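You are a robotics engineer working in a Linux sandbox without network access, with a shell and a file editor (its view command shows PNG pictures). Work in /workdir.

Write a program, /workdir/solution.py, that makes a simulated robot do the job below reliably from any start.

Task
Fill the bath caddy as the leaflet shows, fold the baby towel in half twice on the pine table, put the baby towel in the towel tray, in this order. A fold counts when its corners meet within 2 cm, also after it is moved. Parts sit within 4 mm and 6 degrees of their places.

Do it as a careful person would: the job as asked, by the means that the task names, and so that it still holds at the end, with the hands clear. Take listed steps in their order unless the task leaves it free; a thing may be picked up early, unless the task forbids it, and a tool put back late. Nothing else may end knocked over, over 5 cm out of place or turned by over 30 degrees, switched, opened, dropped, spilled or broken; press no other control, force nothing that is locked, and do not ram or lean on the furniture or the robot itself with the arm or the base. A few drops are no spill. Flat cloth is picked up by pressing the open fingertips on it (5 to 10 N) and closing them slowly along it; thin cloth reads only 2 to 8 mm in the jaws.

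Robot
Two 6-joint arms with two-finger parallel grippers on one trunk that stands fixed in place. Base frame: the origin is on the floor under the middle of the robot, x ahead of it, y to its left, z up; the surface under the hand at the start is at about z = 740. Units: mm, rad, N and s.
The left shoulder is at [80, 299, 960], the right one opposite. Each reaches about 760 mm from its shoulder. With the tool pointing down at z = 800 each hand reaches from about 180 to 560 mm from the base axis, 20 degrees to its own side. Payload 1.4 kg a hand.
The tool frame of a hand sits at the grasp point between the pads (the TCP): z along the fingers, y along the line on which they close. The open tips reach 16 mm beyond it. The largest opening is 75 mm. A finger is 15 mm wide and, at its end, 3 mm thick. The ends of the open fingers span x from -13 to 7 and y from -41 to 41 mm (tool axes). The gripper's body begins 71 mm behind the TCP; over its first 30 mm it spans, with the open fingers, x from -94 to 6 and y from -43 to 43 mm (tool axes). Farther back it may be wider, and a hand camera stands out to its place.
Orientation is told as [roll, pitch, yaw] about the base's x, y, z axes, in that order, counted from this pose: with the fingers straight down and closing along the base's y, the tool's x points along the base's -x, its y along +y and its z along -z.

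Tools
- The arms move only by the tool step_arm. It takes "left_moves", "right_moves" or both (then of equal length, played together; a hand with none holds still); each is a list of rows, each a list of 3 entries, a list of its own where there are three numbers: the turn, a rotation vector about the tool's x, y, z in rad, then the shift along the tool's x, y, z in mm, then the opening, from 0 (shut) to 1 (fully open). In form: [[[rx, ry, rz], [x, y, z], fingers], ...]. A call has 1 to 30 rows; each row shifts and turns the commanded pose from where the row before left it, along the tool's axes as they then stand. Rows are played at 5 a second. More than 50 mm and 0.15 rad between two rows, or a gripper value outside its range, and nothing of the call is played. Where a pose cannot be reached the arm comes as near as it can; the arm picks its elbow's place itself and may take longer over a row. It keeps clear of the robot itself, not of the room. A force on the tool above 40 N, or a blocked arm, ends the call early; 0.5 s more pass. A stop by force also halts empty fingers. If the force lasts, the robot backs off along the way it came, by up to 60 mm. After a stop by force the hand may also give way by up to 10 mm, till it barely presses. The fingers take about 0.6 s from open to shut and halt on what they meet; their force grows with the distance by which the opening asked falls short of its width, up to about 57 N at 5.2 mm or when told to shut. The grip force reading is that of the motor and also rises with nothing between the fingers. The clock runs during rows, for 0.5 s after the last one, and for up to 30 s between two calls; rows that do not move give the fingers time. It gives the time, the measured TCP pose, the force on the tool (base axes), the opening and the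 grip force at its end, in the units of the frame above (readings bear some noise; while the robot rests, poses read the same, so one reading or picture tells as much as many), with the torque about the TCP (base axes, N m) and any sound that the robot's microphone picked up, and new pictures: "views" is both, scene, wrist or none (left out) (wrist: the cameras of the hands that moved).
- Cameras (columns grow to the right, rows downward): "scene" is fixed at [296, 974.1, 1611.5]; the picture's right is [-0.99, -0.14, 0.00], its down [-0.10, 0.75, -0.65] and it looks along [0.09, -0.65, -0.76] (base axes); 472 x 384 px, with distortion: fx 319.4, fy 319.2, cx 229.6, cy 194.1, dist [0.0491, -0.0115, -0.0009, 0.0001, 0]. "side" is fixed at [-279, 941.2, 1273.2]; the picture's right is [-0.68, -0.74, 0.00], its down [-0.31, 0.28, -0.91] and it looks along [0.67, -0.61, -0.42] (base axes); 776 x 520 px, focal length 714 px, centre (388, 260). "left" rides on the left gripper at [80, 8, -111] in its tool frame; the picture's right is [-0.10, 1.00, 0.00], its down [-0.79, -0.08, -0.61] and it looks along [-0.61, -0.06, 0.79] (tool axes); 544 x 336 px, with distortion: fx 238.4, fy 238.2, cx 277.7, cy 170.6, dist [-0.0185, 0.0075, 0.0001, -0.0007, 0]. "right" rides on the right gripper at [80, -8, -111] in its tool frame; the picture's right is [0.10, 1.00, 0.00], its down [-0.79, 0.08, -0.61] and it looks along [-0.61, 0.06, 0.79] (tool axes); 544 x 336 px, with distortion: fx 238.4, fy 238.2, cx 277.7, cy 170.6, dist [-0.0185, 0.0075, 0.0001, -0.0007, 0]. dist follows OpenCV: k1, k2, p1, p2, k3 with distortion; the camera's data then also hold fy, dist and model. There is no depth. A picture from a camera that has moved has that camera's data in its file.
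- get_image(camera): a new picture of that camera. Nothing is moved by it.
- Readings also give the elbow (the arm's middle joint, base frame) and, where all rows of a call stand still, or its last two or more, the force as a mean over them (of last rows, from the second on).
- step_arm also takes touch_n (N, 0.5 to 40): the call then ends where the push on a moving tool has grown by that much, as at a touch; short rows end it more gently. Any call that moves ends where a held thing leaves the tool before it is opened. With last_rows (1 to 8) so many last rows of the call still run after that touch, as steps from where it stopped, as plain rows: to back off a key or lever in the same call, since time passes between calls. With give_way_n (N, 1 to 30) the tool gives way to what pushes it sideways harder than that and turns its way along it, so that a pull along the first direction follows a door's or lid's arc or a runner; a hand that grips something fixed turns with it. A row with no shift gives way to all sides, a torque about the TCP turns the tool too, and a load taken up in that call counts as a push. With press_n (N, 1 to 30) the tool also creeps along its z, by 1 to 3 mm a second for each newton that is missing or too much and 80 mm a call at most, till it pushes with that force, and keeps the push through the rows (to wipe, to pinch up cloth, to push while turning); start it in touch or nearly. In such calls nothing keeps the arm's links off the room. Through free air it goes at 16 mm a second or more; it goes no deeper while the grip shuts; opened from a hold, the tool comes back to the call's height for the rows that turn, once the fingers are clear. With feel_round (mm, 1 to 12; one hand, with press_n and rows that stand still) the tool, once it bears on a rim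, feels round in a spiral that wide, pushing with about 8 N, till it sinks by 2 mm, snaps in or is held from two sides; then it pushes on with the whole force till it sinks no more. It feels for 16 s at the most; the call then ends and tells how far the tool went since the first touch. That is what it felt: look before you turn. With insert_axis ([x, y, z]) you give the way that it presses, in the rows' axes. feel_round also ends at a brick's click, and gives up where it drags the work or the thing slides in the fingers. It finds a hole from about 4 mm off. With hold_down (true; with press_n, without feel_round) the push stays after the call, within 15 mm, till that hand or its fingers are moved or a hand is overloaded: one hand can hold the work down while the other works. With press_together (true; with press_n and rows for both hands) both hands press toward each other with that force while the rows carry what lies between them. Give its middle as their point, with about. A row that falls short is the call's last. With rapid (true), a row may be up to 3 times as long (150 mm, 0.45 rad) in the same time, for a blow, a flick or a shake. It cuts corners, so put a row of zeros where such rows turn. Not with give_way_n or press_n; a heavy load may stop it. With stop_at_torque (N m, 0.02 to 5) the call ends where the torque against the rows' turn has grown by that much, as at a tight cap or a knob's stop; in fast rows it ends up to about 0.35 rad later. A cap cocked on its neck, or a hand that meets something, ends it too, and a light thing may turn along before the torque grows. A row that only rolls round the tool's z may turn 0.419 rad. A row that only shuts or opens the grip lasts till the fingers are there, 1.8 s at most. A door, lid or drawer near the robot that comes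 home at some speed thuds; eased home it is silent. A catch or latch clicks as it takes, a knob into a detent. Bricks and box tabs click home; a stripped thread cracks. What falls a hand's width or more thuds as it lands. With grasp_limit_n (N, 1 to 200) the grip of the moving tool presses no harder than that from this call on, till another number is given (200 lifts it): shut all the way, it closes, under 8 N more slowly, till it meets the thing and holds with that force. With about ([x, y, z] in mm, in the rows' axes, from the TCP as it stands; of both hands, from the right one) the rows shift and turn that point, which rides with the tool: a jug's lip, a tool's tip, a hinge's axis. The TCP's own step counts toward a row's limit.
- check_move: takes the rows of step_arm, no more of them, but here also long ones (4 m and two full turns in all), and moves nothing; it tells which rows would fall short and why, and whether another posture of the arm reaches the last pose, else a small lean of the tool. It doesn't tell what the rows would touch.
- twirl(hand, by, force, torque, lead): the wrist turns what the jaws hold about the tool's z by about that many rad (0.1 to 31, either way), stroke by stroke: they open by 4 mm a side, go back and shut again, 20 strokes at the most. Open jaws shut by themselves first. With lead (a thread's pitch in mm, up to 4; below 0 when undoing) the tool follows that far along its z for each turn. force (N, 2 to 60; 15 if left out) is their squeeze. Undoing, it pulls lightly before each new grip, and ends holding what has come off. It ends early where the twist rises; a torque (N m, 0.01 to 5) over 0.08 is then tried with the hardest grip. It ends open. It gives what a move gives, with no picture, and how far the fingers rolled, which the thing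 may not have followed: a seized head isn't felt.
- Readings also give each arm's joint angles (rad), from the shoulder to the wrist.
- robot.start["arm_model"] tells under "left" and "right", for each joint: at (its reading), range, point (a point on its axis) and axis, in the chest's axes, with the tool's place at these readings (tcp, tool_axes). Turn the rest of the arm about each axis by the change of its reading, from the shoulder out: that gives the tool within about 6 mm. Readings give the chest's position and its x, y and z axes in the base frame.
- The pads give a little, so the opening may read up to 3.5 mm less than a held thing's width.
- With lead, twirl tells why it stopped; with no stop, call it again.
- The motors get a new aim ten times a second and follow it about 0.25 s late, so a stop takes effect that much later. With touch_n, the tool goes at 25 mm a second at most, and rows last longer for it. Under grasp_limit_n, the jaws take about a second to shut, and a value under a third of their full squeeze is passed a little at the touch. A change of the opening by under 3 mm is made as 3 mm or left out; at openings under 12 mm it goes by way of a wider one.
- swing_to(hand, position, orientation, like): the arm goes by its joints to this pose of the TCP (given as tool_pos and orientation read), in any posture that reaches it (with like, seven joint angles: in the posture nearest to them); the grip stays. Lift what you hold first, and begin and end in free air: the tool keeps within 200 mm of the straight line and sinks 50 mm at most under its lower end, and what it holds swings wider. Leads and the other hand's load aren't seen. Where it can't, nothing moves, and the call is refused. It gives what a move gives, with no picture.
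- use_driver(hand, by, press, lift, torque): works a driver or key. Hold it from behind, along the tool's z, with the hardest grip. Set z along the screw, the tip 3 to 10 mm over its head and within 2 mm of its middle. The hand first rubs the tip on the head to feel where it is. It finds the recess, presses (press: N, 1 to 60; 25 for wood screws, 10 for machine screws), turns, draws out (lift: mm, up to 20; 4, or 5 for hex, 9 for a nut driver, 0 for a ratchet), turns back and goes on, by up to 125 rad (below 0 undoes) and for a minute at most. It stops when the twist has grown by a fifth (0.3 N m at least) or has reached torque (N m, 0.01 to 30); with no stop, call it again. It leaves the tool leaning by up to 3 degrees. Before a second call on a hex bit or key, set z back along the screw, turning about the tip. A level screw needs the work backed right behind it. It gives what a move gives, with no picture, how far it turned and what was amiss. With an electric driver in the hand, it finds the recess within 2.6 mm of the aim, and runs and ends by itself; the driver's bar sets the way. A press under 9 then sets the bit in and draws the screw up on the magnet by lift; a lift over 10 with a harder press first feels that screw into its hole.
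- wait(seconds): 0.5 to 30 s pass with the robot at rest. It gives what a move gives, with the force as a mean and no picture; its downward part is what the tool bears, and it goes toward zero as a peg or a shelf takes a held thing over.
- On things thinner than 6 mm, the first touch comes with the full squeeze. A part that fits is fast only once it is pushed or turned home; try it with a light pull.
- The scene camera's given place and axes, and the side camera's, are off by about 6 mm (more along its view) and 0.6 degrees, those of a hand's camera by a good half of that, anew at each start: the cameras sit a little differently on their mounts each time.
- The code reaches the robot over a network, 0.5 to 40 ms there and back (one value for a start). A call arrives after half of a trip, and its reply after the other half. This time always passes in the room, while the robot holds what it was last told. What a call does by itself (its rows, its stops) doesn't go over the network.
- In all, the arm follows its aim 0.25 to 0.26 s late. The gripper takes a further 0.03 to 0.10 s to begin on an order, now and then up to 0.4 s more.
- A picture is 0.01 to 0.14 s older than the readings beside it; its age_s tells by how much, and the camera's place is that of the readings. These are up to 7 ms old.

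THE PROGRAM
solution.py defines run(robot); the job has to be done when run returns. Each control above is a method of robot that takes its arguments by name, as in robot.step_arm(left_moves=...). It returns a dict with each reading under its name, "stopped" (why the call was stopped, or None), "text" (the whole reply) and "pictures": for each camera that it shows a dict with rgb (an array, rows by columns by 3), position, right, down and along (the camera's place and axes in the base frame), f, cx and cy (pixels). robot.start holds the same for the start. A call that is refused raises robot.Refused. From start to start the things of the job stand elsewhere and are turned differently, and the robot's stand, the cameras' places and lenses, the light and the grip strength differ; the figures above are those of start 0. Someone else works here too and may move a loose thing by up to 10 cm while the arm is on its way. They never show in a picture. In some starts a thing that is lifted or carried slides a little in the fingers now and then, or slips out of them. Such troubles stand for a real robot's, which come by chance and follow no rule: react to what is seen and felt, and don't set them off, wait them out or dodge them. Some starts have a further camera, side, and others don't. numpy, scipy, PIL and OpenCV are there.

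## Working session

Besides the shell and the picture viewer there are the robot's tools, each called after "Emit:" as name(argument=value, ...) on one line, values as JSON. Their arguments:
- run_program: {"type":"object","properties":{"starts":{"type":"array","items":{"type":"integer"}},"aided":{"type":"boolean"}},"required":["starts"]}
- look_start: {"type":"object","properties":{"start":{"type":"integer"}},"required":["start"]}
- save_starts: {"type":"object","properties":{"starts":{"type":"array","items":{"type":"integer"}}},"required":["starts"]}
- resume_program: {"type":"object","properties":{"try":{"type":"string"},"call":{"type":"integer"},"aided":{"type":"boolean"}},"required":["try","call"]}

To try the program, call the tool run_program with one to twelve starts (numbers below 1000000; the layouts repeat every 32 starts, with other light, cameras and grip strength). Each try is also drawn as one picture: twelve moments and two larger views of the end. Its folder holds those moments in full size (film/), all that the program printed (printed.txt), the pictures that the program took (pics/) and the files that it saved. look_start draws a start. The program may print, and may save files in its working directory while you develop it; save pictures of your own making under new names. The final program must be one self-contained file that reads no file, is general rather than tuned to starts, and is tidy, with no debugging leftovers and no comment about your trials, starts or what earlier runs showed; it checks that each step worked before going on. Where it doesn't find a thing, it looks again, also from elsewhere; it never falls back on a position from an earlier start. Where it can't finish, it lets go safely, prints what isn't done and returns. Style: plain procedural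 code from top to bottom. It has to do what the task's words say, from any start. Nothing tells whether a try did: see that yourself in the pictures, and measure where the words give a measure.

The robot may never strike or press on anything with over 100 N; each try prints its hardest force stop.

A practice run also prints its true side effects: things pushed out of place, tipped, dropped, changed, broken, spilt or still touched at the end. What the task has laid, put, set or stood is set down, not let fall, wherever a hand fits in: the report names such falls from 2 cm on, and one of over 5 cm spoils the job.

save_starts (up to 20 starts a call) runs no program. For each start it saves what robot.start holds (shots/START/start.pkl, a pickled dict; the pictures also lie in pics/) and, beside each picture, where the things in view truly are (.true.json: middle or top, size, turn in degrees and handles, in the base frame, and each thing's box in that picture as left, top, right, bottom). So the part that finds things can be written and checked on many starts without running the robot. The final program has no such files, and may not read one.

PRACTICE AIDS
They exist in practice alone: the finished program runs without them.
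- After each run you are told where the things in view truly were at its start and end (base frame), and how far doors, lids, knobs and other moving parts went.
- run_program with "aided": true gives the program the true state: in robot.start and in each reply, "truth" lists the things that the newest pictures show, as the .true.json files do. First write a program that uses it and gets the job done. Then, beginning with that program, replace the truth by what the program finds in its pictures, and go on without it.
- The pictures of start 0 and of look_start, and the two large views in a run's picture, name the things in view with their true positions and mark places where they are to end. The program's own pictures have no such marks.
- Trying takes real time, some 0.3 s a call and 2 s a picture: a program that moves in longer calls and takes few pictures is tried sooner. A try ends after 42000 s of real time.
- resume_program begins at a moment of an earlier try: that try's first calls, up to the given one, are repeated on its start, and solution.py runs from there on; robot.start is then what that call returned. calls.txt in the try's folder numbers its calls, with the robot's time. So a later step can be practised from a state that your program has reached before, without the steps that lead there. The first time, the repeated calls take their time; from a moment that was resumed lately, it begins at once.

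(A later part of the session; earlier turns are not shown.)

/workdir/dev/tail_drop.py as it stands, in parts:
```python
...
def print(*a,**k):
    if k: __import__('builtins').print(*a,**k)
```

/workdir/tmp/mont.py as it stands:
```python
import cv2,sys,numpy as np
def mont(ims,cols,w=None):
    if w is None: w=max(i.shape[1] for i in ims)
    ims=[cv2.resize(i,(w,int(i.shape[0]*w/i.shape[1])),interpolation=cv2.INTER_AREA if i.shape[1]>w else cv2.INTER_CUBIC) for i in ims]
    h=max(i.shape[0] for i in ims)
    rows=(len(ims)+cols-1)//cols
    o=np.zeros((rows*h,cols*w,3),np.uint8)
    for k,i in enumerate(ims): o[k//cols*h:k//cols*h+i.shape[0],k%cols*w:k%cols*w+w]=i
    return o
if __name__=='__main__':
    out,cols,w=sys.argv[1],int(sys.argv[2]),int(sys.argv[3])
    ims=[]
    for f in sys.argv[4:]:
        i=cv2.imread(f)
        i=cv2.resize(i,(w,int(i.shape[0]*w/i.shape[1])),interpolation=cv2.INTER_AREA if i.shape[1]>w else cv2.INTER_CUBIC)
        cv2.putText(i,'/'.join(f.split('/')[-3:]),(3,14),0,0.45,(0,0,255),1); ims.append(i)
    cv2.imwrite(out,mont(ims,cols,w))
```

View /workdir/tmp/a.png

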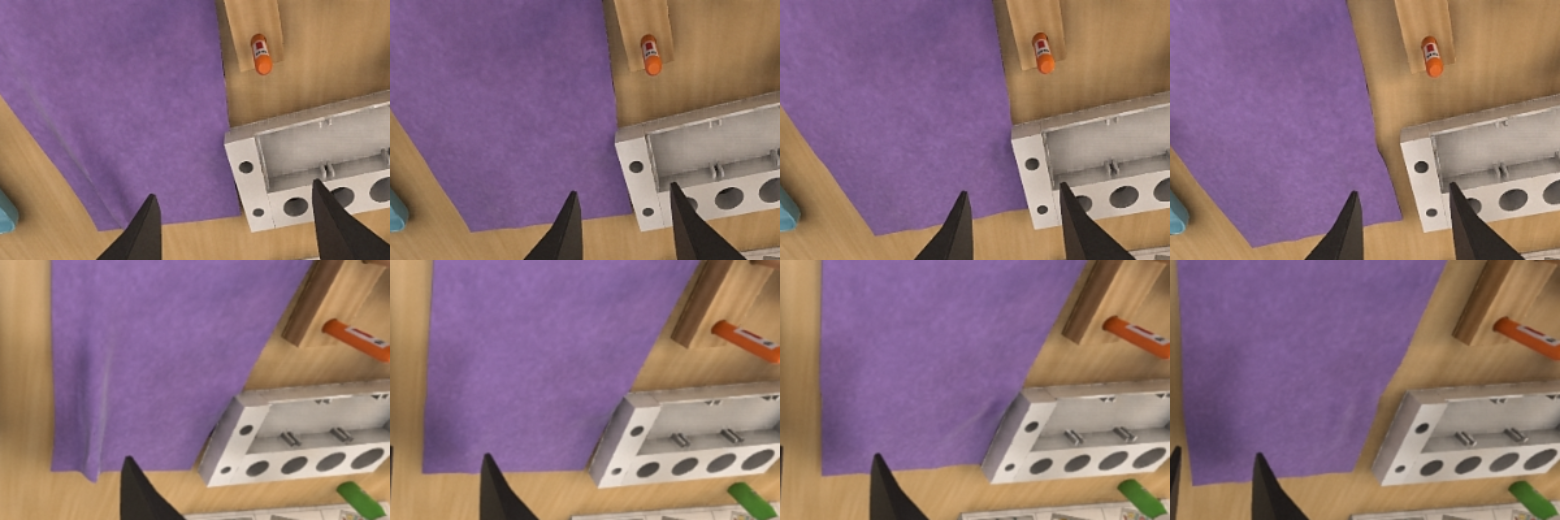

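```bash
cd /workdir; cat src/p6_caddy.py
```

```text
# --------------------------------------------------------- filling the caddy

OVER_ALL = TABLE + 145
SURVEY = [((260, 330, 990), 0, -0.1), ((270, 620, 990), 0.5, 0.1), ((430, 600, 1000), 0.4, 0.4), ((430, 330, 1000), 0, 0.15)]
FURTHER = [((400, 120, 990), -0.2, 0.2), ((230, 170, 1000), -0.3, -0.05), ((330, 480, 990), 1.3, 0.1), ((370, 740, 990), 0.9, 0.65),
           ((540, 450, 990), 0.2, 0.45), ((450, 380, 960), -1.0, 0.1)]


def carried_spheres(arm, thing=None, held=None):
    spheres = hand_spheres(max(arm.grip * 75, arm.width))
    if thing:
        points = placed(thing.points[::len(thing.points) // 70 + 1], held)
        spheres = np.vstack([spheres, np.c_[points, np.ones(len(points))]])
    return spheres


def travel(arm, world, pose, thing=None, held=None):
    """Go over to above a tool pose. Gives the postures that lead down to it."""
    goal = motors_for(arm, *pose)
    if slack(goal) < 0:
        raise Trouble("a pose is out of reach")
    up, over, down = route(arm, obstacles(world, [thing]), carried_spheres(arm, thing, held), goal, TABLE + 60 if thing else OVER_ALL)
    follow((arm, up + over), rest=2, learn=0.15)
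    return down


def levelled(pose):
    return pose[0], rot_z(yaw_of(pose[1]))


def note_pose(world, thing, pose):
    thing.pose = pose
    world.stood.append(pose[0])
    if thing.stand and is_upright(pose) and not in_caddy(world, pose[0]):
        world.stands[thing.name] = (levelled(pose), [thing.stand])


def refit(views, world, thing):
    """Fit a resting thing anew: as it was, where its colours are, and turned. Gives the share of its
    outline that the pictures bear out; inf if too little of it is in sight."""
    p, R = thing.pose
    if is_upright(thing.pose):
        p, R = levelled((np.r_[p[:2], TABLE + (FLOOR if in_caddy(world, p) else thing.foot)], R))
    screens = obstacles(world, [thing])
    fit = fit_resting(views, thing, (p, R), 10, screens, 2)
    spots = np.r_[fit.pose[0][:2], p[2]] + grid(np.zeros(3), 27, 27, 3) @ rot_z(yaw_of(fit.pose[1])).T
    scores, guesses = probe_scores(views, colour_probes(thing), spots, fit.pose[1]), []
    if scores.max() > scores[len(scores) // 2] + 0.04:
        guesses.append((spots[scores.argmax()], R))
    if thing.alike < YAWS and not thing.socket and fit.share < 0.8 and fit.count >= 25:
        guesses += [(spots[scores.argmax()], rot_z(k * np.pi / 4) @ R) for k in range(1, 8 // thing.alike)]
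    if thing.alike == 1 and thing.socket and is_upright(fit.pose):
        guesses.append(turned_round(thing, fit.pose))
    other = max((fit_resting(views, thing, guess, 10, screens, 2) for guess in guesses), key=lambda other: other.support, default=fit)
    fit = other if other.share > fit.share + 0.05 and other.support > fit.support + 3 * (other.share < fit.share + 0.12) else fit
    if fit.count >= 25 and fit.share > 0.45 and np.linalg.norm(fit.pose[0] - p) < 42:
        note_pose(world, thing, fit.pose)
    return fit.mean if fit.count >= 45 or fit.share > 0.45 else np.inf


def see_caddy(view, world, caddy, spread, screens):
    """The caddy's pose as this picture shows it, from a guess; the world's caddy follows it."""
    for doubt in (spread, 8):
        fit, share, count, _ = fit_caddy(view, caddy, [doubt, doubt, doubt / 2 + 1, 8, 8, 4 * doubt], (2 * doubt + 3, 6, 4, 2, 2), screens)
        if share > 0.55 and count > 30 or share > 0.8 and count > 13:
            move_caddy(world, fit)
            return fit
    if share < 0.35 and in_sight(view, project(view, placed(CADDY_EDGES[0], caddy))).sum() > 170:
        raise Trouble("the caddy is not where it was")
    return caddy


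def move_caddy(world, pose):
    level = np.r_[pose[0][:2], TABLE], rot_z(yaw_of(pose[1]))
    for thing in world.things:
        if is_near_place(world, thing):
            thing.pose = compose(level, compose(invert(world.caddy), thing.pose))
    world.caddy = level


def contents(world, held=(), moved=(np.zeros(3), np.eye(3))):
    """The solids of the things, with those in the caddy moved by a pose."""
    found = [*held] + [(compose(moved, thing.pose) if thing.placed else thing.pose, thing.solids) for thing in world.things if thing.pose is not None]
    return gather(found) if found else None


def locate_caddy(views, world):
    """Find the caddy anew if it has been moved."""
    def best_fit(poses):
        screens = [contents(world, [], compose(pose, invert(world.caddy))) for pose in poses]
        return max((fit_caddy(view, pose, [8, 8, 4, 8, 8, 50], (16, 10, 6, 4, 2, 2), screen) for view in views for pose, screen in zip(poses, screens)),
                   key=lambda fit: fit[1] * fit[2])

    fit = best_fit([world.caddy])
    if fit[1] < 0.55 or fit[2] < 70:
        top = [[x, y, 40] for x in range(-128, 129, 16) for y in (13, 67)] + [[x, y, 40] for x in (103, 129) for y in range(-66, 10, 12)]
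        wood = [[x, y, 0] for x in range(-128, 129, 16) for y in (-85, 85)] + [[x, y, 0] for x in (-147, 147) for y in range(-64, 65, 16)]
        probes, spots = [(np.array(top, float), "white"), (np.array(wood, float), "pine")], grid(world.caddy[0], 132, 132, 6)
        scores = [(probe_scores(views, probes, spots, turn), turn) for turn in (world.caddy[1] @ rot_z(yaw) for yaw in np.radians(np.arange(-45, 46, 3)))]
        fit = best_fit([(spots[score.argmax()], turn) for score, turn in sorted(scores, key=lambda item: -item[0].max())[:5]])
    if fit[1] > 0.55 and fit[2] > 70:
        move_caddy(world, fit[0])


def locate(views, world, tipped):
    """Find in the pictures whichever things are not where they were known to be."""
    locate_caddy(views, world)
    for thing in world.things:
        if thing.pose is not None and not thing.placed and refit(views, world, thing) < 0.3:
            thing.pose = None
    for thing in sorted((thing for thing in world.things if thing.pose is None), key=lambda thing: (thing.foot, -thing.solids[0][6])):
        mates = [world.stands[other.name][0][0] for other in world.things if other.name in world.stands and other.mate == thing.mate and other is not thing]
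        turns = [rot_z(2 * np.pi * k / YAWS) for k in range(YAWS)]
        hints = [(p - R @ thing.mate, R) for p in mates for R in turns]
        hints += [compose(place_of(world.caddy, thing), (0 * UP, R)) for R in turns[:YAWS // thing.alike] if thing.brought]
        fits = [search_thing(views, thing, np.eye(3), bodies(world), hints)]
        fits += [search_thing(views, thing, tip, bodies(world), []) for tip in thing.fallen if tipped or thing.spurned]
        if any(fits):
            odds = min(0.6 + 0.14 * len(thing.spurned), 1)
            note_pose(world, thing, max(filter(None, fits), key=lambda fit: fit.support * (1 if is_upright(fit.pose) else odds)).pose)


def survey(arm, world):
    """Look over the table, and from further places while a thing is missing."""
    views, world.doubted = [], False
    for places in (SURVEY, FURTHER):
        for point, yaw, lean in places:
            follow((arm, travel(arm, world, lifted(arm, (point, tool_axes(yaw, lean)), 0))), rest=2, learn=0.15)
            views.append(look(arm))
        if world.leaflet is None:
            world.leaflet = find_leaflet(views)[0]
        locate(views, world, places is FURTHER)
        if all(thing.pose is not None for thing in world.things):
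            return


def as_planned(arm, world, thing, planned, grasp):
    """Look, and tell whether the thing is where the plan took it to be, and its neighbours leave room for the hand.
    What is in the caddy is half hidden, and goes by where the caddy is seen."""
    view = look(arm)
    if is_near_place(world, thing):
        see_caddy(view, world, world.caddy, 4, contents(world))
    for other in [other for other in world.things if other.pose is not None and not is_near_place(world, other)]:
        near = other.alarms < 2 and np.linalg.norm(other.pose[0] - planned[0]) < 220
        if (near or other is thing) and refit([view], world, other) < (0.25 if other is thing else 0.1):
            other.pose, other.alarms, world.doubted = None, other.alarms + 1, True
            return False
    q = motors_for(arm, *compose(thing.pose, grasp.tool))
    return (np.linalg.norm(thing.pose[0] - planned[0]) < 28 and np.linalg.norm(rot_vector(planned[1].T @ thing.pose[1])) < 0.7
            and slack(q) > -0.03 and clearance(arm_spheres(arm, q, carried_spheres(arm)), obstacles(world, [thing])) > -5)


def back_out(arm, distance=APPROACH):
    p, R = tool_pose(arm)
    follow((arm, line(arm, (p, R), (p - distance * R[:, 2], R), 18)), learn=0.15)


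def holds(arm):
    return arm.grip == 0 and arm.width > 0.4


def pick_up(arm, world, thing, grasp):
    """Grip a thing. Gives its pose in the tool's frame, or None if things were not as planned."""
    planned, opening = thing.pose, min(grasp.width + 2 * grip_gap(world, thing), 75)
    arm.grip = opening / 75
    p, R = compose(planned, grasp.tool)
    down = travel(arm, world, (p - APPROACH * R[:, 2], R))
    if len(down) > 1 and not as_planned(arm, world, thing, planned, grasp):
        return None
    follow((arm, down), rest=2)
    for back in (30, 0):
        if not as_planned(arm, world, thing, planned, grasp):
            back_out(arm, APPROACH - 30 if back == 0 else 1)
            return None
        p, R = compose(thing.pose, grasp.tool)
        move(arm, p - back * R[:, 2], R, -14 * R[:, 2], within=3.0 if back else 1.8, step=15)
    set_fingers(arm, 0, grasp_limit_n=thing.squeeze)
    if not holds(arm) or not -7 < arm.width - grasp.width < 5:
        set_fingers(arm, max(opening, min(arm.width + 6, 75)))
        back_out(arm)
        thing.pose = None
        thing.spurned.append(grasp.key)
        return None
    return see_gripped(look(arm), world, thing, grasp)


def jaws_frame(view, grasp):
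    """The point between the jaws at which a thing is held, with y along the closing line and z upward."""
    return placed(placed(grasp.point, invert(grasp.tool)), view.tool), axes_about(view.tool[1][:, 1], UP)


def hand_freedom(view, pose, grasp, shifts, turns):
    """How a held thing's pose may be wrong: across the jaws, between them and away from the camera,
    and turned about the gripped point sideways, about the closing line and about the upright."""
    point, axes = jaws_frame(view, grasp)
    return np.hstack([freedom(pose, shifts, [], (point, axes_about(axes[:, 1], pose[0] - view.p))), freedom(pose, [], turns, (point, axes))])


def see_gripped(view, world, thing, grasp):
    """The pose in the tool's frame of a thing that the jaws have just shut on."""
    closing = view.tool[1][:, 1]
    pose = thing.pose[0] - closing * ((placed(grasp.point, thing.pose) - view.tool[0]) @ closing), thing.pose[1]
    ways = hand_freedom(view, pose, grasp, [1.5, 0.8, 0.5], thing.sway)
    fit, share, _ = fit_outline([view], thing.parts, pose, ways, obstacles(world, [thing]), (8, 5, 3, 2, 2), sheen=0.5)
    return compose(invert(view.tool), fit if share > 0.4 else pose)


def axes_about(y, z):
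    """Axes with this y, and their z as near as can be to the given one."""
    x = unit(np.cross(y, z))
    return np.column_stack([x, y, np.cross(x, y)])


def see_in_hand(view, world, thing, grasp, gripped):
    """The held thing's pose in the tool's frame, from a picture, and whether it has slid since it was gripped.
    Its distance from the camera shows least well, and is changed only by a slide."""
    (p, R), screens, slides = compose(view.tool, gripped), obstacles(world, [thing]), []
    ways = hand_freedom(view, (p, R), grasp, [1.0, 0.8, 1.0], np.multiply(thing.sway, (1, 1.5, 0.4)))
    firm, share, _ = fit_outline([view], thing.parts, (p, R), ways, screens, (5, 3, 2, 2), sheen=0.5)
    for drop in range(-10, 31 if share < 0.78 else -10, 10):
        ways = freedom((p - drop * UP, R), [1.0, 0.8, 6], np.maximum(thing.sway, (0, 70, 0)), jaws_frame(view, grasp))
        fit = fit_outline([view], thing.parts, (p - drop * UP, R), ways, screens, (12, 8, 5, 3, 2, 2), sheen=0.5)
        slides.append((fit[1] * min(fit[2] / 30, 1) - 0.002 * abs(drop), fit[0]))
    worth, slid = max(slides, key=lambda slide: slide[0], default=(0, None))
    if worth > max(share + 0.11, 0.45):
        return compose(invert(view.tool), slid), True
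    return compose(invert(view.tool), firm) if share > 0.35 else gripped, False


def likeliest_error(ray, misses, rim):
    """The error of a held thing's measured foot that is most worth allowing for, when the foot met the rim
    at these measured offsets from its place. It is largest along the camera's ray."""
    draws = np.random.default_rng(0).standard_t(4, (1200, 4))
    errors = 0.8 * draws[:, :3] + 2.5 * draws[:, 3:] * ray
    weights = np.ones(len(errors))
    for offset in misses:
        weights *= 1 - 0.85 * ramp(-np.linalg.norm((offset + errors)[:, :2], axis=1), -1.6, 1.8)
    if misses:
        weights *= 0.02 + np.exp(-((np.clip(np.median(misses, 0)[2] - rim + 0.7, -6, 6) + errors[:, 2]) / 3) ** 2)
    near = np.exp(-((errors[:, None, :2] - errors[:, :2]) ** 2).sum(2) / 3) * weights
    best = near.sum(1).argmax()
    return np.r_[errors[best, :2], np.average(errors[:, 2], weights=near[best])] if misses else np.zeros(3)


def let_go(arm, world, thing, grasp):
    """Open as far as the neighbours allow, and back out."""
    solids = obstacles(world, [thing])
    gap = next((gap for gap in (8, 6, 4, 3) if clearance(arm_spheres(arm, arm.q, hand_spheres(grasp.width + 2 * gap)), solids) > 2), RELEASE_GAP)
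    set_fingers(arm, min(grasp.width + 2 * gap, 75), rows=2)
    back_out(arm)


def put_down(arm, world, thing, plan, hold):
    """Carry the held thing to the plan's goal and set it down there. Where it meets a rim it is lifted,
    and tried where the touches so far leave the most hope. What has no hole to guide it is measured before it is let go."""
    inside, caddy, error, misses = compose(invert(world.caddy), plan.goal), world.caddy, np.zeros(3), []
    tight = thing.socket and (plan.final or thing.stand is not None and is_upright(plan.goal))
    rim = thing.rim if plan.final else thing.stand[6] if tight else 0
    hover = max(rim, 34) + 5 if tight else 50 + FLOOR - placed(thing.points, inside)[:, 2].min() if plan.final else 10

    def tool_at(height):
        p, R = compose(caddy, inside) if plan.final else plan.goal
        return compose((p + height * UP - error, R), invert(hold.seen))

    def measure(spread):
        nonlocal caddy
        view = look(arm)
        if not holds(arm):
            raise Trouble("it slipped out of the fingers")
        hold.seen, slid = see_in_hand(view, world, thing, plan.grasp, hold.gripped)
        if slid:
            hold.gripped = hold.seen
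            misses.clear()
        if plan.final:
            caddy = see_caddy(view, world, caddy, spread, contents(world, [(compose(view.tool, hold.seen), thing.solids)]))
        return unit(compose(view.tool, hold.seen)[0] - view.p)

    measure(3)
    down = travel(arm, world, tool_at(56), thing, hold.seen)
    if len(down) > 1:
        measure(5)
    follow((arm, down), rest=2)
    ray = measure(4)
    for attempt in range(14 if tight else 6):
        error = likeliest_error(ray, misses, rim)
        for again in range(3):
            move(arm, *tool_at(hover), 12 * UP, within=1.0 if tight else 1.6, step=15, about=hold.seen[0])
            if tight and attempt == again == 0:
                measure(2)
            if np.linalg.norm(miss(arm, *tool_at(hover), hold.seen[0])[:2]) < (1.1 if tight else 2):
                break
        offset = hover * UP + sink(arm, *tool_at(hover), hold.seen[0], hover + (1 if thing.socket else 3))
        if tight and 8 <= offset[2] < rim - 5:
            offset += sink(arm, *tool_pose(arm), hold.seen[0], offset[2] - 2)
        landed = there = offset[2] < 8 or tight and sum(way[2] < rim - 9 for way in [offset, *misses]) > 1 and offset[2] < rim - 9
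        if landed and plan.final and not tight:
            error, misses[:] = np.zeros(3), []
            measure(2)
            there = np.linalg.norm(miss(arm, *tool_at(0), hold.seen[0])[:2]) < 2.2 + 0.25 * attempt
        if there:
            thing.pose = compose(tool_pose(arm), hold.seen)
            return let_go(arm, world, thing, plan.grasp)
        follow((arm, line(arm, tool_pose(arm), tool_at(hover + 6), 9, hold.seen[0])), learn=0)
        if not landed:
            misses.append(offset - error)
            ray = measure(2)
    raise Trouble("it did not go into its place")


def look_at_caddy(arm, world, postures):
    """Pictures from some postures (None: from here), with their poses set right by what they show of the caddy."""
    views, fits = [], []
    for q in postures:
        if q is not None:
            follow((arm, travel(arm, world, forward(arm, q + arm.offsets))), rest=2)
        views.append(look(arm))
        fits.append(see_caddy(views[-1], world, world.caddy, 4, contents(world)))
    for view, fit in zip(views, fits):
        view.p, view.R = compose(compose(world.caddy, invert(fit)), (view.p, view.R))
    return views


def sits_right(views, world, thing, leeway):
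    """Measure a thing at its place in the caddy, and tell whether it sits within a share of what is allowed;
    None if too little of it is in sight."""
    place = place_of(world.caddy, thing)
    start = place[0], rot_z(yaw_of(thing.pose[1]))
    middle = (thing.points.max(0) + thing.points.min(0)) / 2 * UP
    tilt = 80 if thing.socket and len(views) > 1 else 25
    ways = freedom(start, [3, 3, 1.2] if thing.socket else [5, 5, 1.2], [tilt, tilt, 100], (place[0] + 20 * UP, np.eye(3)))
    pose, share, count = fit_outline(views, thing.parts, start, ways, obstacles(world, [thing]))
    if count < 25:
        return None
    thing.pose = pose if share > 0.33 else None
    off = 0 if thing.socket else np.linalg.norm((placed(middle, pose) - place[0])[:2])
    lean = 1.15 * np.linalg.norm(pose[1][:2, 2]) if thing.name == "thermometer" and len(views) > 1 else 0
    return share > 0.33 and max(off / 4, np.degrees(max(abs(turn_off(thing, pose, place)), lean)) / 6) < leeway


def overlooks(arm, world, thing):
    """Postures, one from each side, in which the hand's camera has the steepest and freest view of a thing's place."""
    place, solids, best = place_of(world.caddy, thing), obstacles(world, [thing]), {}
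    points = placed(thing.points[::len(thing.points) // 40 + 1], place)
    for yaw, lean, aside in product(np.arange(-1.8, 1.9, 0.4), np.arange(0, 1, 0.1), (-0.6, -0.3, 0, 0.3, 0.6)):
        R = rot_z(heading(arm, place[0])) @ rot_y(-lean) @ tool_axes(yaw)
        ray = R @ unit(np.array([-0.25, aside, 0.95]))
        eye = points.mean(0) - 290 * ray
        p = eye - R @ arm.mount[0]
        q = motors_for(arm, p, R)
        if slack(q) > 0.05 and elbow_bend(arm, q) > 0.8 and p[2] > OVER_ALL + 20:
            best[yaw > 0] = min(best.get(yaw > 0, (9, q)), (ray[2] + screened(eye, points, solids).mean(), q), key=lambda item: item[0])
    return [q for _, q in best.values()]


def is_in_place(arm, world, thing, leeway):
    """Check a thing that has just been put in; one that no hole guides, from above."""
    postures = [] if thing.socket else overlooks(arm, world, thing)
    return sits_right(look_at_caddy(arm, world, postures or [None]), world, thing, leeway) in (True, None)


def lift(arm, height):
    p, R = tool_pose(arm)
    follow((arm, line(arm, (p, R), (p + height * UP, R), 12)))


def set_right(arm, world, thing, plan, held):
    """Bring the held thing, a little lifted, to its place close by, or give it the plan's direction where it stands."""
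    start, (p, R) = tool_pose(arm), compose(tool_pose(arm), held)
    if plan.final:
        place = place_of(world.caddy, thing)
        goal = np.r_[place[0][:2], p[2]], rot_z(yaw_of(R) - turn_off(thing, (p, R), place))
    else:
        goal = p, plan.goal[1]
    p, R = compose(goal, invert(held))
    stops = [start, (start[0] + 8 * UP, start[1]), (p + 8 * UP, R)] + [(p, R)] * thing.socket
    follow((arm, [q for a, b in zip(stops, stops[1:]) for q in line(arm, a, b, 15, held[0])]), learn=0)
    aim = p + 7 * UP
    for attempt in range(0 if thing.socket else 3):
        move(arm, aim, R, 12 * UP, within=1.2, step=15, about=held[0])
        error = (aim + sink(arm, aim, R, held[0], 7) - p) * [1, 1, 0]
        if np.linalg.norm(error) < 1.3:
            break
        aim = aim - 0.7 * error
    thing.pose = compose(tool_pose(arm), held)
    let_go(arm, world, thing, plan.grasp)


def transfer(arm, world, thing, plan):
    """Carry out one plan; a thing that can't be set down there is put back. Tells whether it could be gripped."""
    near = np.linalg.norm((plan.goal[0] - thing.pose[0])[:2]) < (8 if thing.socket else 15) and is_upright(thing.pose)
    held = pick_up(arm, world, thing, plan.grasp)
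    if held is None:
        return False
    if near:
        set_right(arm, world, thing, plan, held)
        return True
    hold, back = Record(gripped=held, seen=held), Record(grasp=plan.grasp, goal=levelled(compose(tool_pose(arm), held)), final=False)
    was_upright, thing.pose, thing.placed, thing.brought = is_upright(thing.pose), None, False, plan.final
    try:
        lift(arm, 45)
        put_down(arm, world, thing, plan, hold)
    except Trouble:
        if holds(arm) and was_upright:
            put_down(arm, world, thing, back, hold)
        raise
    return True


def recover(arm, world):
    """Lower whatever is still held till it rests, let go and get clear."""
    p, R = tool_pose(arm)
    try:
        if holds(arm):
            sink(arm, p, R, np.zeros(3), min(p[2] - TABLE - 15, 90))
    except Trouble as trouble:
        print("While letting go: %s" % trouble)
    try:
        set_fingers(arm, min(arm.width + 6, 75), rows=2)
        back_out(arm, 40)
    except Trouble as trouble:
        print("While getting clear: %s" % trouble)
    world.doubted = True


def fill_in(arm, world, thing):
    """Bring one thing to its place in the caddy. One that is nearly there and can't be set better is left as it lies;
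    another that can't be gripped may have been seen wrongly, and is looked for anew."""
    doubts = 0
    for attempt in range(9):
        if thing.pose is None or world.doubted:
            survey(arm, world)
        if thing.pose is None:
            raise Trouble("the " + thing.name + " was not found")
        moved, plan = next_move(arm, world, thing)
        if np.isinf(plan.cost):
            if doubts == 2 or is_near_place(world, thing):
                break
            thing.pose, doubts = None, doubts + 1
            continue
        try:
            if transfer(arm, world, moved, plan) and plan.final:
                thing.placed = is_in_place(arm, world, thing, min(0.68 + 0.04 * attempt, 0.85))
        except Trouble as trouble:
            print("While moving the %s: %s" % (moved.name, trouble))
            moved.spurned.append(plan.grasp.key)
            recover(arm, world)
        if thing.placed:
            return
    if not is_near_place(world, thing):
        raise Trouble("the " + thing.name + " could not be brought to its place")
    thing.placed = thing.askew = True


def fill_caddy(arm, world):
    """Put all things into the caddy, look it over, and set right what doesn't sit right."""
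    for attempt in range(4):
        for thing in world.things:
            if not thing.placed:
                fill_in(arm, world, thing)
        views = look_at_caddy(arm, world, calibration_postures(arm, world.caddy, 4))
        for thing in world.things:
            right = sits_right(views, world, thing, 0.92) in (True, None)
            thing.askew = not right and is_near_place(world, thing) and (thing.askew or attempt == 3)
            thing.placed = right or thing.askew
        if all(thing.placed for thing in world.things):
            return
    raise Trouble("not all things are in the caddy")
```

```bash
cd /workdir/runs/141_start1042/pics; python3 - <<'P'
import glob,json,os,numpy as np,cv2
fs=sorted(glob.glob('*_left.png'),key=lambda f:int(f.split('_')[0]))
o=[]
for f in fs:
    im=cv2.imread(f);h=cv2.cvtColor(im,cv2.COLOR_BGR2HSV)[:,150:420];y=((h[...,0]>18)&(h[...,0]<32)&(h[...,1]>170)).sum()
    if y>2500: o.append(f.split('_')[0])
print(len(fs),' '.join(o))
P
```

```text
243 416 420 445 449 454 457 460 463 469 484 503 511 519 526 536 544 563 567 570 574 602 608 613 620 623 627 633 648 656 663 675 685 699 706 724 731 739 747 756 763 771 773 776 779 812 817 824 826 883 890 895 902 905 910 913 926 929 933 937 940 944 950 1087 1238
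```

```bash
cd /workdir/runs/141_start1042/pics; python3 /workdir/tmp/mont.py /workdir/tmp/a.png 4 390 420_left.png 457_left.png 469_left.png 544_left.png 570_left.png 602_left.png 627_left.png 699_left.png 771_left.png 824_left.png 905_left.png 940_left.png; cd /workdir; for d in runs/138_start402 runs/135_start306; do grep -i foam $d/log.txt | cut -c1-200; done; cat tmp/cl.sh
```

```text
== bath foam bottle mark 373
PLAN 373 bath foam bottle final c4 (1, 1) l1.2 [600.  733.2 741.1]
  refit 377 bath foam bottle 0.62 s0.62 n51 e4,4,4 t0/0
  refit 380 bath foam bottle 0.72 s0.36 n162 e4,5,4 t0/0
  refit 384 bath foam bottle 0.58 s0.32 n170 e5,3,5 t1/0
 SITS 420 bath foam bottle True s0.66 n117 (array([-3.8,  7.6,  1.5]), 90, 't1') TRUE off [ 0.5 -0.6 -0.5] yaw 0 tilt 0
 FINAL 669 bath foam bottle True s0.71 n182 (array([-0.1, -0.7,  0.8]), 89, 't0') TRUE off [ 0.5 -0.6 -0.5] yaw 0 tilt 0
END bath foam bottle True TRUE off [ 0.5 -0.6 -0.5] yaw 0 tilt 0
== bath foam bottle mark 406
PLAN 406 bath foam bottle final c4 (1, 1) l1.2 [598.5 733.7 742.6]
  refit 410 bath foam bottle 0.66 s0.66 n54 e4,3,4 t0/0
  refit 413 bath foam bottle 0.63 s0.67 n167 e5,5,4 t0/0
  refit 416 bath foam bottle 0.72 s0.29 n162 e4,3,5 t0/0
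 SITS 459 bath foam bottle True s0.63 n120 (array([ 0.9, -1.1, -1.6]), 92, 't1') TRUE off [ 1.7 -1.4 -0.5] yaw 0 tilt 0
 FINAL 745 bath foam bottle True s0.77 n179 (array([ 1.2, -0.6,  0.3]), 90, 't1') TRUE off [ 1.7 -1.4 -0.5] yaw 0 tilt 0
END bath foam bottle True TRUE off [ 1.7 -1.4 -0.5] yaw 0 tilt 0
#!/bin/bash
# cl.sh RUNGLOB [extra pattern]: compact caddy log
for d in /workdir/runs/$1*; do echo "# ${d##*/}"; grep -E "^(PLAN|RECOVER|REGAIN|Error|Trace|.*Error|.*Trouble| SITS| FINAL|  CREEP${2:+|$2})" $d/log.txt | sed -e 's/array//g; s/  */ /g' | cut -c1-170; done
```

View /workdir/tmp/a.png

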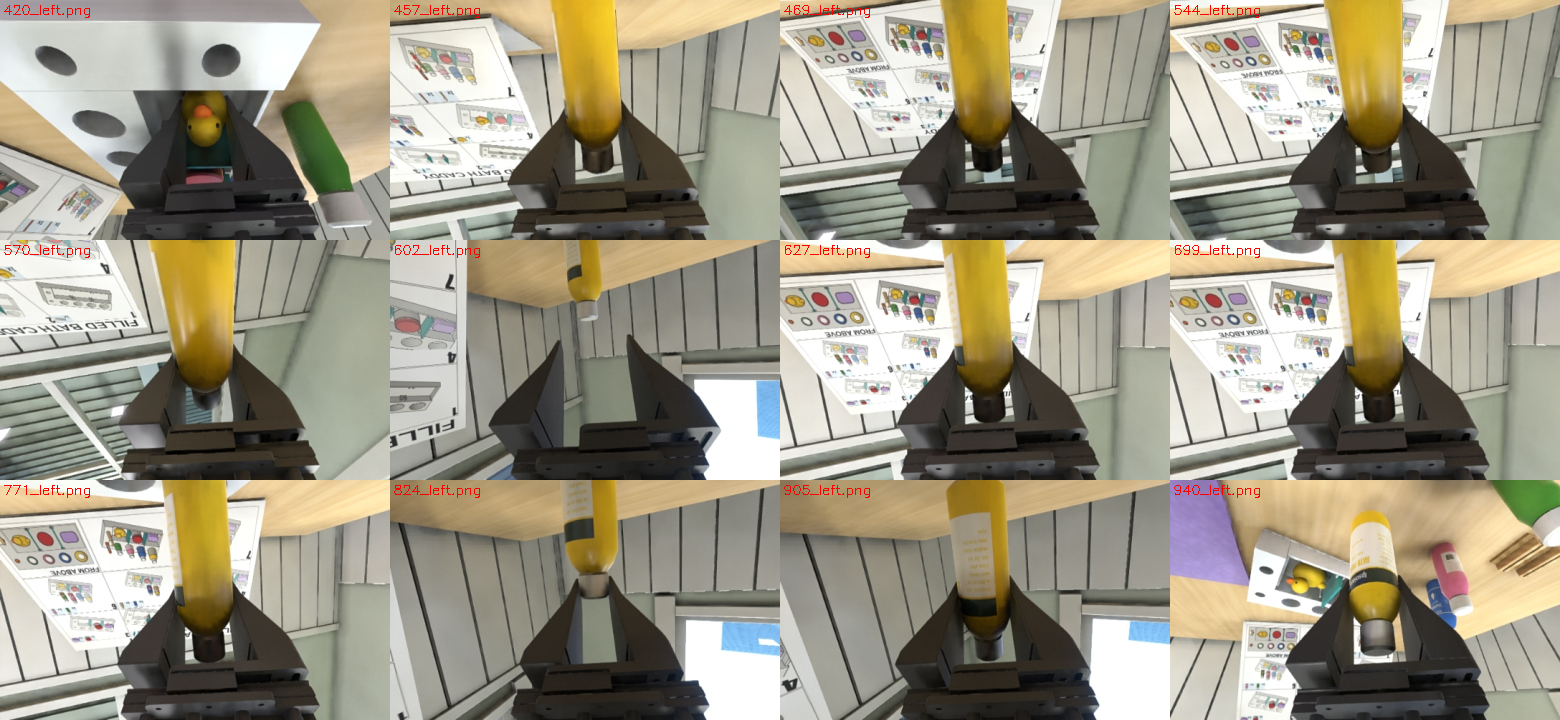

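```bash
cd /workdir; sed -n '/^def grasp_cost\|^def posture_cost/,$p' src/p5_plan.py | head -0; grep -n '^def \|^[A-Z_]* = ' src/p5_plan.py; sed -n '/^def grip_gap/,$p' src/p5_plan.py
```

```text
5:LEANS = np.arange(-2.6, 2.61, 0.1)
6:APPROACH = 70.0
8:PALM = np.array([[x, y, -70, 17] for x in (-79, -56, -32, -9) for y in (-28, 0, 28)] + [[-44, 0, z, 33] for z in (-100, -130, -166)]
12:def finger_spheres(opening):
23:def hand_spheres(opening):
27:def arm_spheres(arm, q, spheres):
34:def bodies(world, but=()):
43:def obstacles(world, but=()):
47:def in_caddy(world, point):
51:def grip_gap(world, thing):
56:def lowest(spheres):
60:def grasps_of(thing):
79:def grasp_cost(arm, solids, pose, grasp, spheres, lift):
97:def grasp_costs(arm, solids, pose, grasps, gap, lift):
102:def ways_to_put(arm, solids, thing, grasps, pose, lift):
110:def place_of(caddy, thing):
114:def is_near_place(world, thing):
118:def turn_off(thing, pose, place):
123:def cheapest(picks, puts, grasps, final):
129:def free_spot(world, solids, avoid=()):
140:def halts(world, thing, solids):
152:def plan_transfer(arm, world, thing, gone=()):
182:def plan_aside(arm, world, thing, avoid):
190:def next_move(arm, world, thing):
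205:def leanings(arm, p, R):
210:def lifted(arm, pose, height):
216:def raised(arm, q, spheres, height):
227:def route(arm, solids, spheres, goal, least):
def grip_gap(world, thing):
    """How far from each side of a thing the open jaws come down."""
    return 4.0 if in_caddy(world, thing.pose[0]) and not thing.socket else GRIP_GAP


def lowest(spheres):
    return (spheres[:, 2] - spheres[:, 3]).min()


def grasps_of(thing):
    """Every way to hold a thing, with the tool's pose in the thing's frame; those that leave its foot out of sight
    are disliked, and so are those like one that has failed."""
    own = gather([((np.zeros(3), np.eye(3)), thing.solids)])
    grasps = []
    for number, (point, bite, width, ways, dislike) in enumerate(thing.grips + thing.fallen_grips * (not is_upright(thing.pose))):
        for way in ways:
            for step, lean in enumerate(LEANS):
                R = tool_axes(2 * np.pi * way / YAWS, lean)
                p = point - R[:, 2] * (16 - bite)
                if (abs(lean) < 1.35 or not is_upright(thing.pose)) and clearance(np.c_[PALM[:, :3] @ R.T + p, PALM[:, 3]], own) > 1:
                    across, _, along = (placed(thing.points, invert((p, R))) - [80, 8, -111]).T
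                    unseen = np.clip(((across / along).max() + 0.12) / 0.03, 0, 3) ** 2
                    tried = sum(number == key[0] and abs(wrap(way - key[1], YAWS)) < 3 and abs(step - key[2]) < 3 for key in thing.spurned)
                    grasps.append(Record(key=(number, way, step), tool=(p, R), point=np.array(point, float), width=width,
                                         dislike=dislike + unseen + 4 * tried))
    return grasps


def grasp_cost(arm, solids, pose, grasp, spheres, lift):
    """How awkward it is to come to a thing at this pose with open jaws, and to lift it; inf if it can't be done."""
    p, R = compose(pose, grasp.tool)
    if R[2, 2] > -0.2 or abs(R[2, 1]) > 0.3 + 0.15 * (pose[1][2, 2] > 0.8):
        return np.inf
    postures = []
    for offset in (0 * UP, lift * UP, -APPROACH * R[:, 2], lift / 2 * UP, -APPROACH / 2 * R[:, 2]):
        postures.append(motors_for(arm, p + offset, R))
        if slack(postures[-1]) < 0.035:
            return np.inf
    spheres = np.vstack([arm_spheres(arm, q, spheres) for q in postures])
    free, room, bend = clearance(spheres, solids), min(map(slack, postures)), min(elbow_bend(arm, q) for q in postures)
    if free < 0 or lowest(spheres) < TABLE + 0.5:
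        return np.inf
    return ((max(10 - free, 0) / 3) ** 2 + (max(0.15 - room, 0) / 0.07) ** 2 + (max(1.15 - bend, 0) / 0.25) ** 2
            + 3 * (1 + R[2, 2]) * (3 if R[2, 0] > 0 else 1) + (postures[0][5] / 2) ** 2)


def grasp_costs(arm, solids, pose, grasps, gap, lift):
    hands = {width: hand_spheres(min(width + 2 * gap, 75)) for width in {grasp.width for grasp in grasps}}
    return np.array([grasp_cost(arm, solids, pose, grasp, hands[grasp.width], lift) for grasp in grasps])


def ways_to_put(arm, solids, thing, grasps, pose, lift):
    """For each grasp, the cost of setting the thing at a pose or at the best one that is alike, and that pose."""
    costs = dict(zip((grasp.key for grasp in grasps), grasp_costs(arm, solids, pose, grasps, RELEASE_GAP, lift)))
    best = [min((costs.get((number, (way + turn) % YAWS, step), np.inf), turn) for turn in range(0, YAWS, YAWS // thing.alike))
            for number, way, step in (grasp.key for grasp in grasps)]
    return np.array([cost for cost, _ in best]), [(pose[0], pose[1] @ rot_z(2 * np.pi * turn / YAWS)) for _, turn in best]


def place_of(caddy, thing):
    return compose(caddy, (thing.place, np.eye(3)))


def is_near_place(world, thing):
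    return thing.pose is not None and is_upright(thing.pose) and np.linalg.norm(thing.pose[0] - place_of(world.caddy, thing)[0]) < 15


def turn_off(thing, pose, place):
    """How far a thing at this pose is turned from its place."""
    return wrap(yaw_of(pose[1]) - yaw_of(place[1]), 2 * np.pi / thing.alike) * (thing.alike < YAWS)


def cheapest(picks, puts, grasps, final):
    costs, poses = puts
    k = (picks + costs).argmin()
    return Record(cost=picks[k] + costs[k], grasp=grasps[k], goal=poses[k], final=final)


def free_spot(world, solids, avoid=()):
    """An empty spot of the table within easy reach, away from the points to avoid.
    The table is known to reach as far as things have stood on it."""
    def worth(spot):
        gap = clearance(np.array([[*spot + 20 * UP, 0]]), solids)
        return (min([gap, 90, *(np.linalg.norm(spot - point) - 130 for point in avoid)]) - 4 * max(50 - gap, 0)
                - 0.1 * np.linalg.norm(spot[:2] - [350, 350]))
    near, left = min([340, *(p[0] + 25 for p in world.stood)]), max([745, *(p[1] - 25 for p in world.stood)])
    return max((spot for spot in grid(np.array([400, 565, TABLE]), 150, 240, 15) if spot[0] >= near and spot[1] <= left), key=worth)


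def halts(world, thing, solids):
    """Poses at which a thing may be gripped anew: turned where it stands or at its place, or at a free spot; the upright ones come first."""
    (p, R), place, spot = thing.pose, place_of(world.caddy, thing), free_spot(world, solids)
    turns = [rot_z(turn) for turn in np.radians([-120, -90, -60, -30, 30, 60, 90, 120])]
    middle = np.r_[placed(thing.points.mean(0), thing.pose)[:2], TABLE]
    lying = [compose((spot, rot_z(yaw)), (p - middle, R)) for yaw in np.radians(range(0, 360, 30)) if not is_upright(thing.pose)]
    if thing.foot:
        return [(place[0], turn @ place[1]) for turn in turns if thing.alike == 1] + lying
    return ([(p, turn @ rot_z(yaw_of(R))) for turn in turns if is_upright(thing.pose) and thing.alike < YAWS]
            + [(spot, rot_z(yaw)) for yaw in np.arange(0, 2 * np.pi / thing.alike - 0.01, np.pi / 6)] + lying)


def plan_transfer(arm, world, thing, gone=()):
    """The grasp for a thing and the pose to bring it to: its place or, where no grasp does for both, a halt on the way.
    What has fallen over and can stand is rather stood up first."""
    solids, grasps = obstacles(world, [thing, *gone]), grasps_of(thing)
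    dislikes, place = np.array([grasp.dislike for grasp in grasps]), place_of(world.caddy, thing)
    if is_near_place(world, thing) and abs(turn_off(thing, thing.pose, place)) < 0.3:
        thing.pose = thing.pose[0], rot_z(-turn_off(thing, thing.pose, place) * thing.flat) @ thing.pose[1]
        return cheapest(grasp_costs(arm, solids, thing.pose, grasps, grip_gap(world, thing), 20), (dislikes, [place] * len(grasps)), grasps, True)
    picks = grasp_costs(arm, solids, thing.pose, grasps, grip_gap(world, thing), 45) + dislikes
    steep = (np.abs(LEANS[[grasp.key[2] for grasp in grasps]]) - 0.4).clip(0) * 15 * len(thing.spurned) * thing.socket
    puts = []
    for off, dislike in [((np.zeros(3), np.eye(3)), 0), *thing.releases]:
        costs, poses = ways_to_put(arm, solids, thing, grasps, compose(place, off), 56 - placed(thing.points, off)[:, 2].min())
        puts.append((costs + dislike + steep, poses))
    plans = [cheapest(picks + 25 * (not is_upright(thing.pose) and not thing.foot), put, grasps, True) for put in puts]
    last = later = np.min([costs for costs, _ in puts], 0) + dislikes
    if np.isfinite(picks.min()) and min(plan.cost for plan in plans) >= 10 + picks.min() + last.min():
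        for halt in halts(world, thing, solids):
            if halt[0] is thing.pose[0] or not is_upright(halt):
                put = grasp_costs(arm, solids, halt, grasps, GRIP_GAP, 5 if is_upright(halt) else 56), [halt] * len(grasps)
            else:
                put = ways_to_put(arm, solids, thing, grasps, halt, 56)
            plans.append(cheapest(picks, put, grasps, thing.foot > 0 and is_upright(halt)))
            if np.isfinite(plans[-1].cost) or is_upright(halt) and not is_upright(thing.pose):
                onward = 8 + (grasp_costs(arm, solids, halt, grasps, GRIP_GAP, 45) + (last if is_upright(halt) else later)).min()
                later = np.minimum(later, put[0] + dislikes + onward)
                plans[-1].cost += onward
    return min(plans, key=lambda plan: plan.cost)


def plan_aside(arm, world, thing, avoid):
    solids, grasps = obstacles(world, [thing]), grasps_of(thing)
    picks = grasp_costs(arm, solids, thing.pose, grasps, GRIP_GAP, 45) + [grasp.dislike for grasp in grasps]
    spot = free_spot(world, obstacles(world), avoid)
    return min((cheapest(picks, ways_to_put(arm, solids, thing, grasps, (spot, rot_z(yaw)), 30), grasps, False)
                for yaw in np.arange(0, 2 * np.pi / thing.alike - 0.01, np.pi / 4)), key=lambda plan: plan.cost)


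def next_move(arm, world, thing):
    """The thing to move and its plan: this one, or first another that stands in the hand's way."""
    plan = plan_transfer(arm, world, thing)
    ends = [thing.pose[0], place_of(world.caddy, thing)[0]]
    ends += [end - 120 * rot_z(heading(arm, end))[:, 0] for end in ends]
    loose = [other for other in world.things if other is not thing and other.pose is not None and not other.placed and not other.foot]
    loose.sort(key=lambda other: min(np.linalg.norm(other.pose[0] - end) for end in ends))
    for count in range(1, len(loose) + 1 if plan.cost > 20 else 0):
        if plan_transfer(arm, world, thing, loose[:count]).cost < min(plan.cost - 12, 30):
            aside = plan_aside(arm, world, loose[count - 1], ends)
            if np.isfinite(aside.cost):
                return loose[count - 1], aside
    return thing, plan


def leanings(arm, p, R):
    """A tool's axes, leaning more and more outward or inward."""
    return (rot(-lean * rot_z(heading(arm, p))[:, 1]) @ R for lean in sorted(0.04 * np.arange(-18, 23), key=abs))


def lifted(arm, pose, height):
    """A pose above another, leaning as far as the arm needs for that."""
    p = np.asarray(pose[0], float) + height * UP
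    return p, next((R for R in leanings(arm, p, pose[1]) if reaches(arm, p, R, 0.03)), pose[1])


def raised(arm, q, spheres, height):
    """A posture above the given one in which the spheres are over a height, leaning as far as that takes."""
    p, R = forward(arm, q + arm.offsets)
    for leaned in leanings(arm, p, R):
        rise = max(height - p[2] - ((spheres[:, :3] @ leaned[2]) - spheres[:, 3]).min(), 0)
        above = motors_for(arm, p + rise * UP, leaned)
        if slack(above) > 0.02:
            return above
    return q


def route(arm, solids, spheres, goal, least):
    """Postures to a goal on the lowest way over a least height that keeps the spheres clear."""
    def gap(q):
        body = arm_spheres(arm, q, spheres)
        return min(clearance(body, solids), lowest(body) - TABLE)

    wanted, ways = min(22, gap(arm.q) - 2, gap(goal) - 2), []
    for height in np.arange(least, TABLE + 231, 20):
        stops = [arm.q, raised(arm, arm.q, spheres, height), raised(arm, goal, spheres, height), goal]
        legs = [joint_line(a, b, 0.06) for a, b in zip(stops, stops[1:])]
        ways.append((min(min(map(gap, legs[0] + legs[2])) - wanted, min(map(gap, legs[1])) - 22), legs))
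        if ways[-1][0] >= 0:
            break
    return max(ways, key=lambda way: way[0])[1]
```

```bash
cd /workdir/runs; python3 - <<'P'
import glob,re,collections
rows=[]
for d in glob.glob('13[0-8]_start*'):
    try: L=open(d+'/log.txt').read().split('\n')
    except: continue
    cur=None
    for l in L:
        m=re.match(r'PLAN (\d+) (.*?) (final|\S+) c(\S+) .*? l(\S+)',l)
        if m: cur=[int(d.split('start')[1])%32,m[2],m[3],m[4],float(m[5]),int(m[1])]
        m=re.match(r' SITS (\d+)',l)
        if m and cur: rows.append(cur+[int(m[1])-cur[5]]);cur=None
        if l.startswith('RECOVER') and cur: rows.append(cur+[999]);cur=None
import numpy as np
b=[r for r in rows if 'bottle' in r[1] or 'bottle' in r[2]]
for lean in sorted({r[4] for r in b}):
    n=[r[6] for r in b if r[4]==lean];print(lean,len(n),'median calls',np.median(n),'p90',np.percentile(n,90),'max',max(n),sorted({r[0] for r in b if r[4]==lean}) if lean>.75 else '')
P
```

```text
-0.7 3 median calls 48.0 p90 82.4 max 91 
-0.3 1 median calls 44.0 p90 44.0 max 44 
-0.2 1 median calls 43.0 p90 43.0 max 43 
-0.1 1 median calls 52.0 p90 52.0 max 52 
0.0 4 median calls 42.5 p90 43.7 max 44 
0.1 8 median calls 42.5 p90 46.5 max 50 
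0.2 21 median calls 45.0 p90 51.0 max 999 
0.3 20 median calls 44.0 p90 49.2 max 999 
0.4 24 median calls 45.0 p90 719.9999999999993 max 999 
0.5 29 median calls 45.0 p90 51.4 max 57 
0.6 47 median calls 47.0 p90 63.79999999999999 max 999 
0.7 46 median calls 47.0 p90 84.5 max 999 
0.8 12 median calls 45.0 p90 58.0 max 79 [1, 6, 7, 11, 19, 22]
0.9 11 median calls 48.0 p90 106.0 max 999 [12, 19, 20, 30, 31]
1.0 9 median calls 50.0 p90 253.40000000000018 max 999 [8, 10, 19, 25, 31]
1.1 9 median calls 48.0 p90 253.40000000000018 max 999 [8, 11, 14, 16, 18]
1.2 4 median calls 52.0 p90 715.2000000000002 max 999 [18, 30, 31]
```

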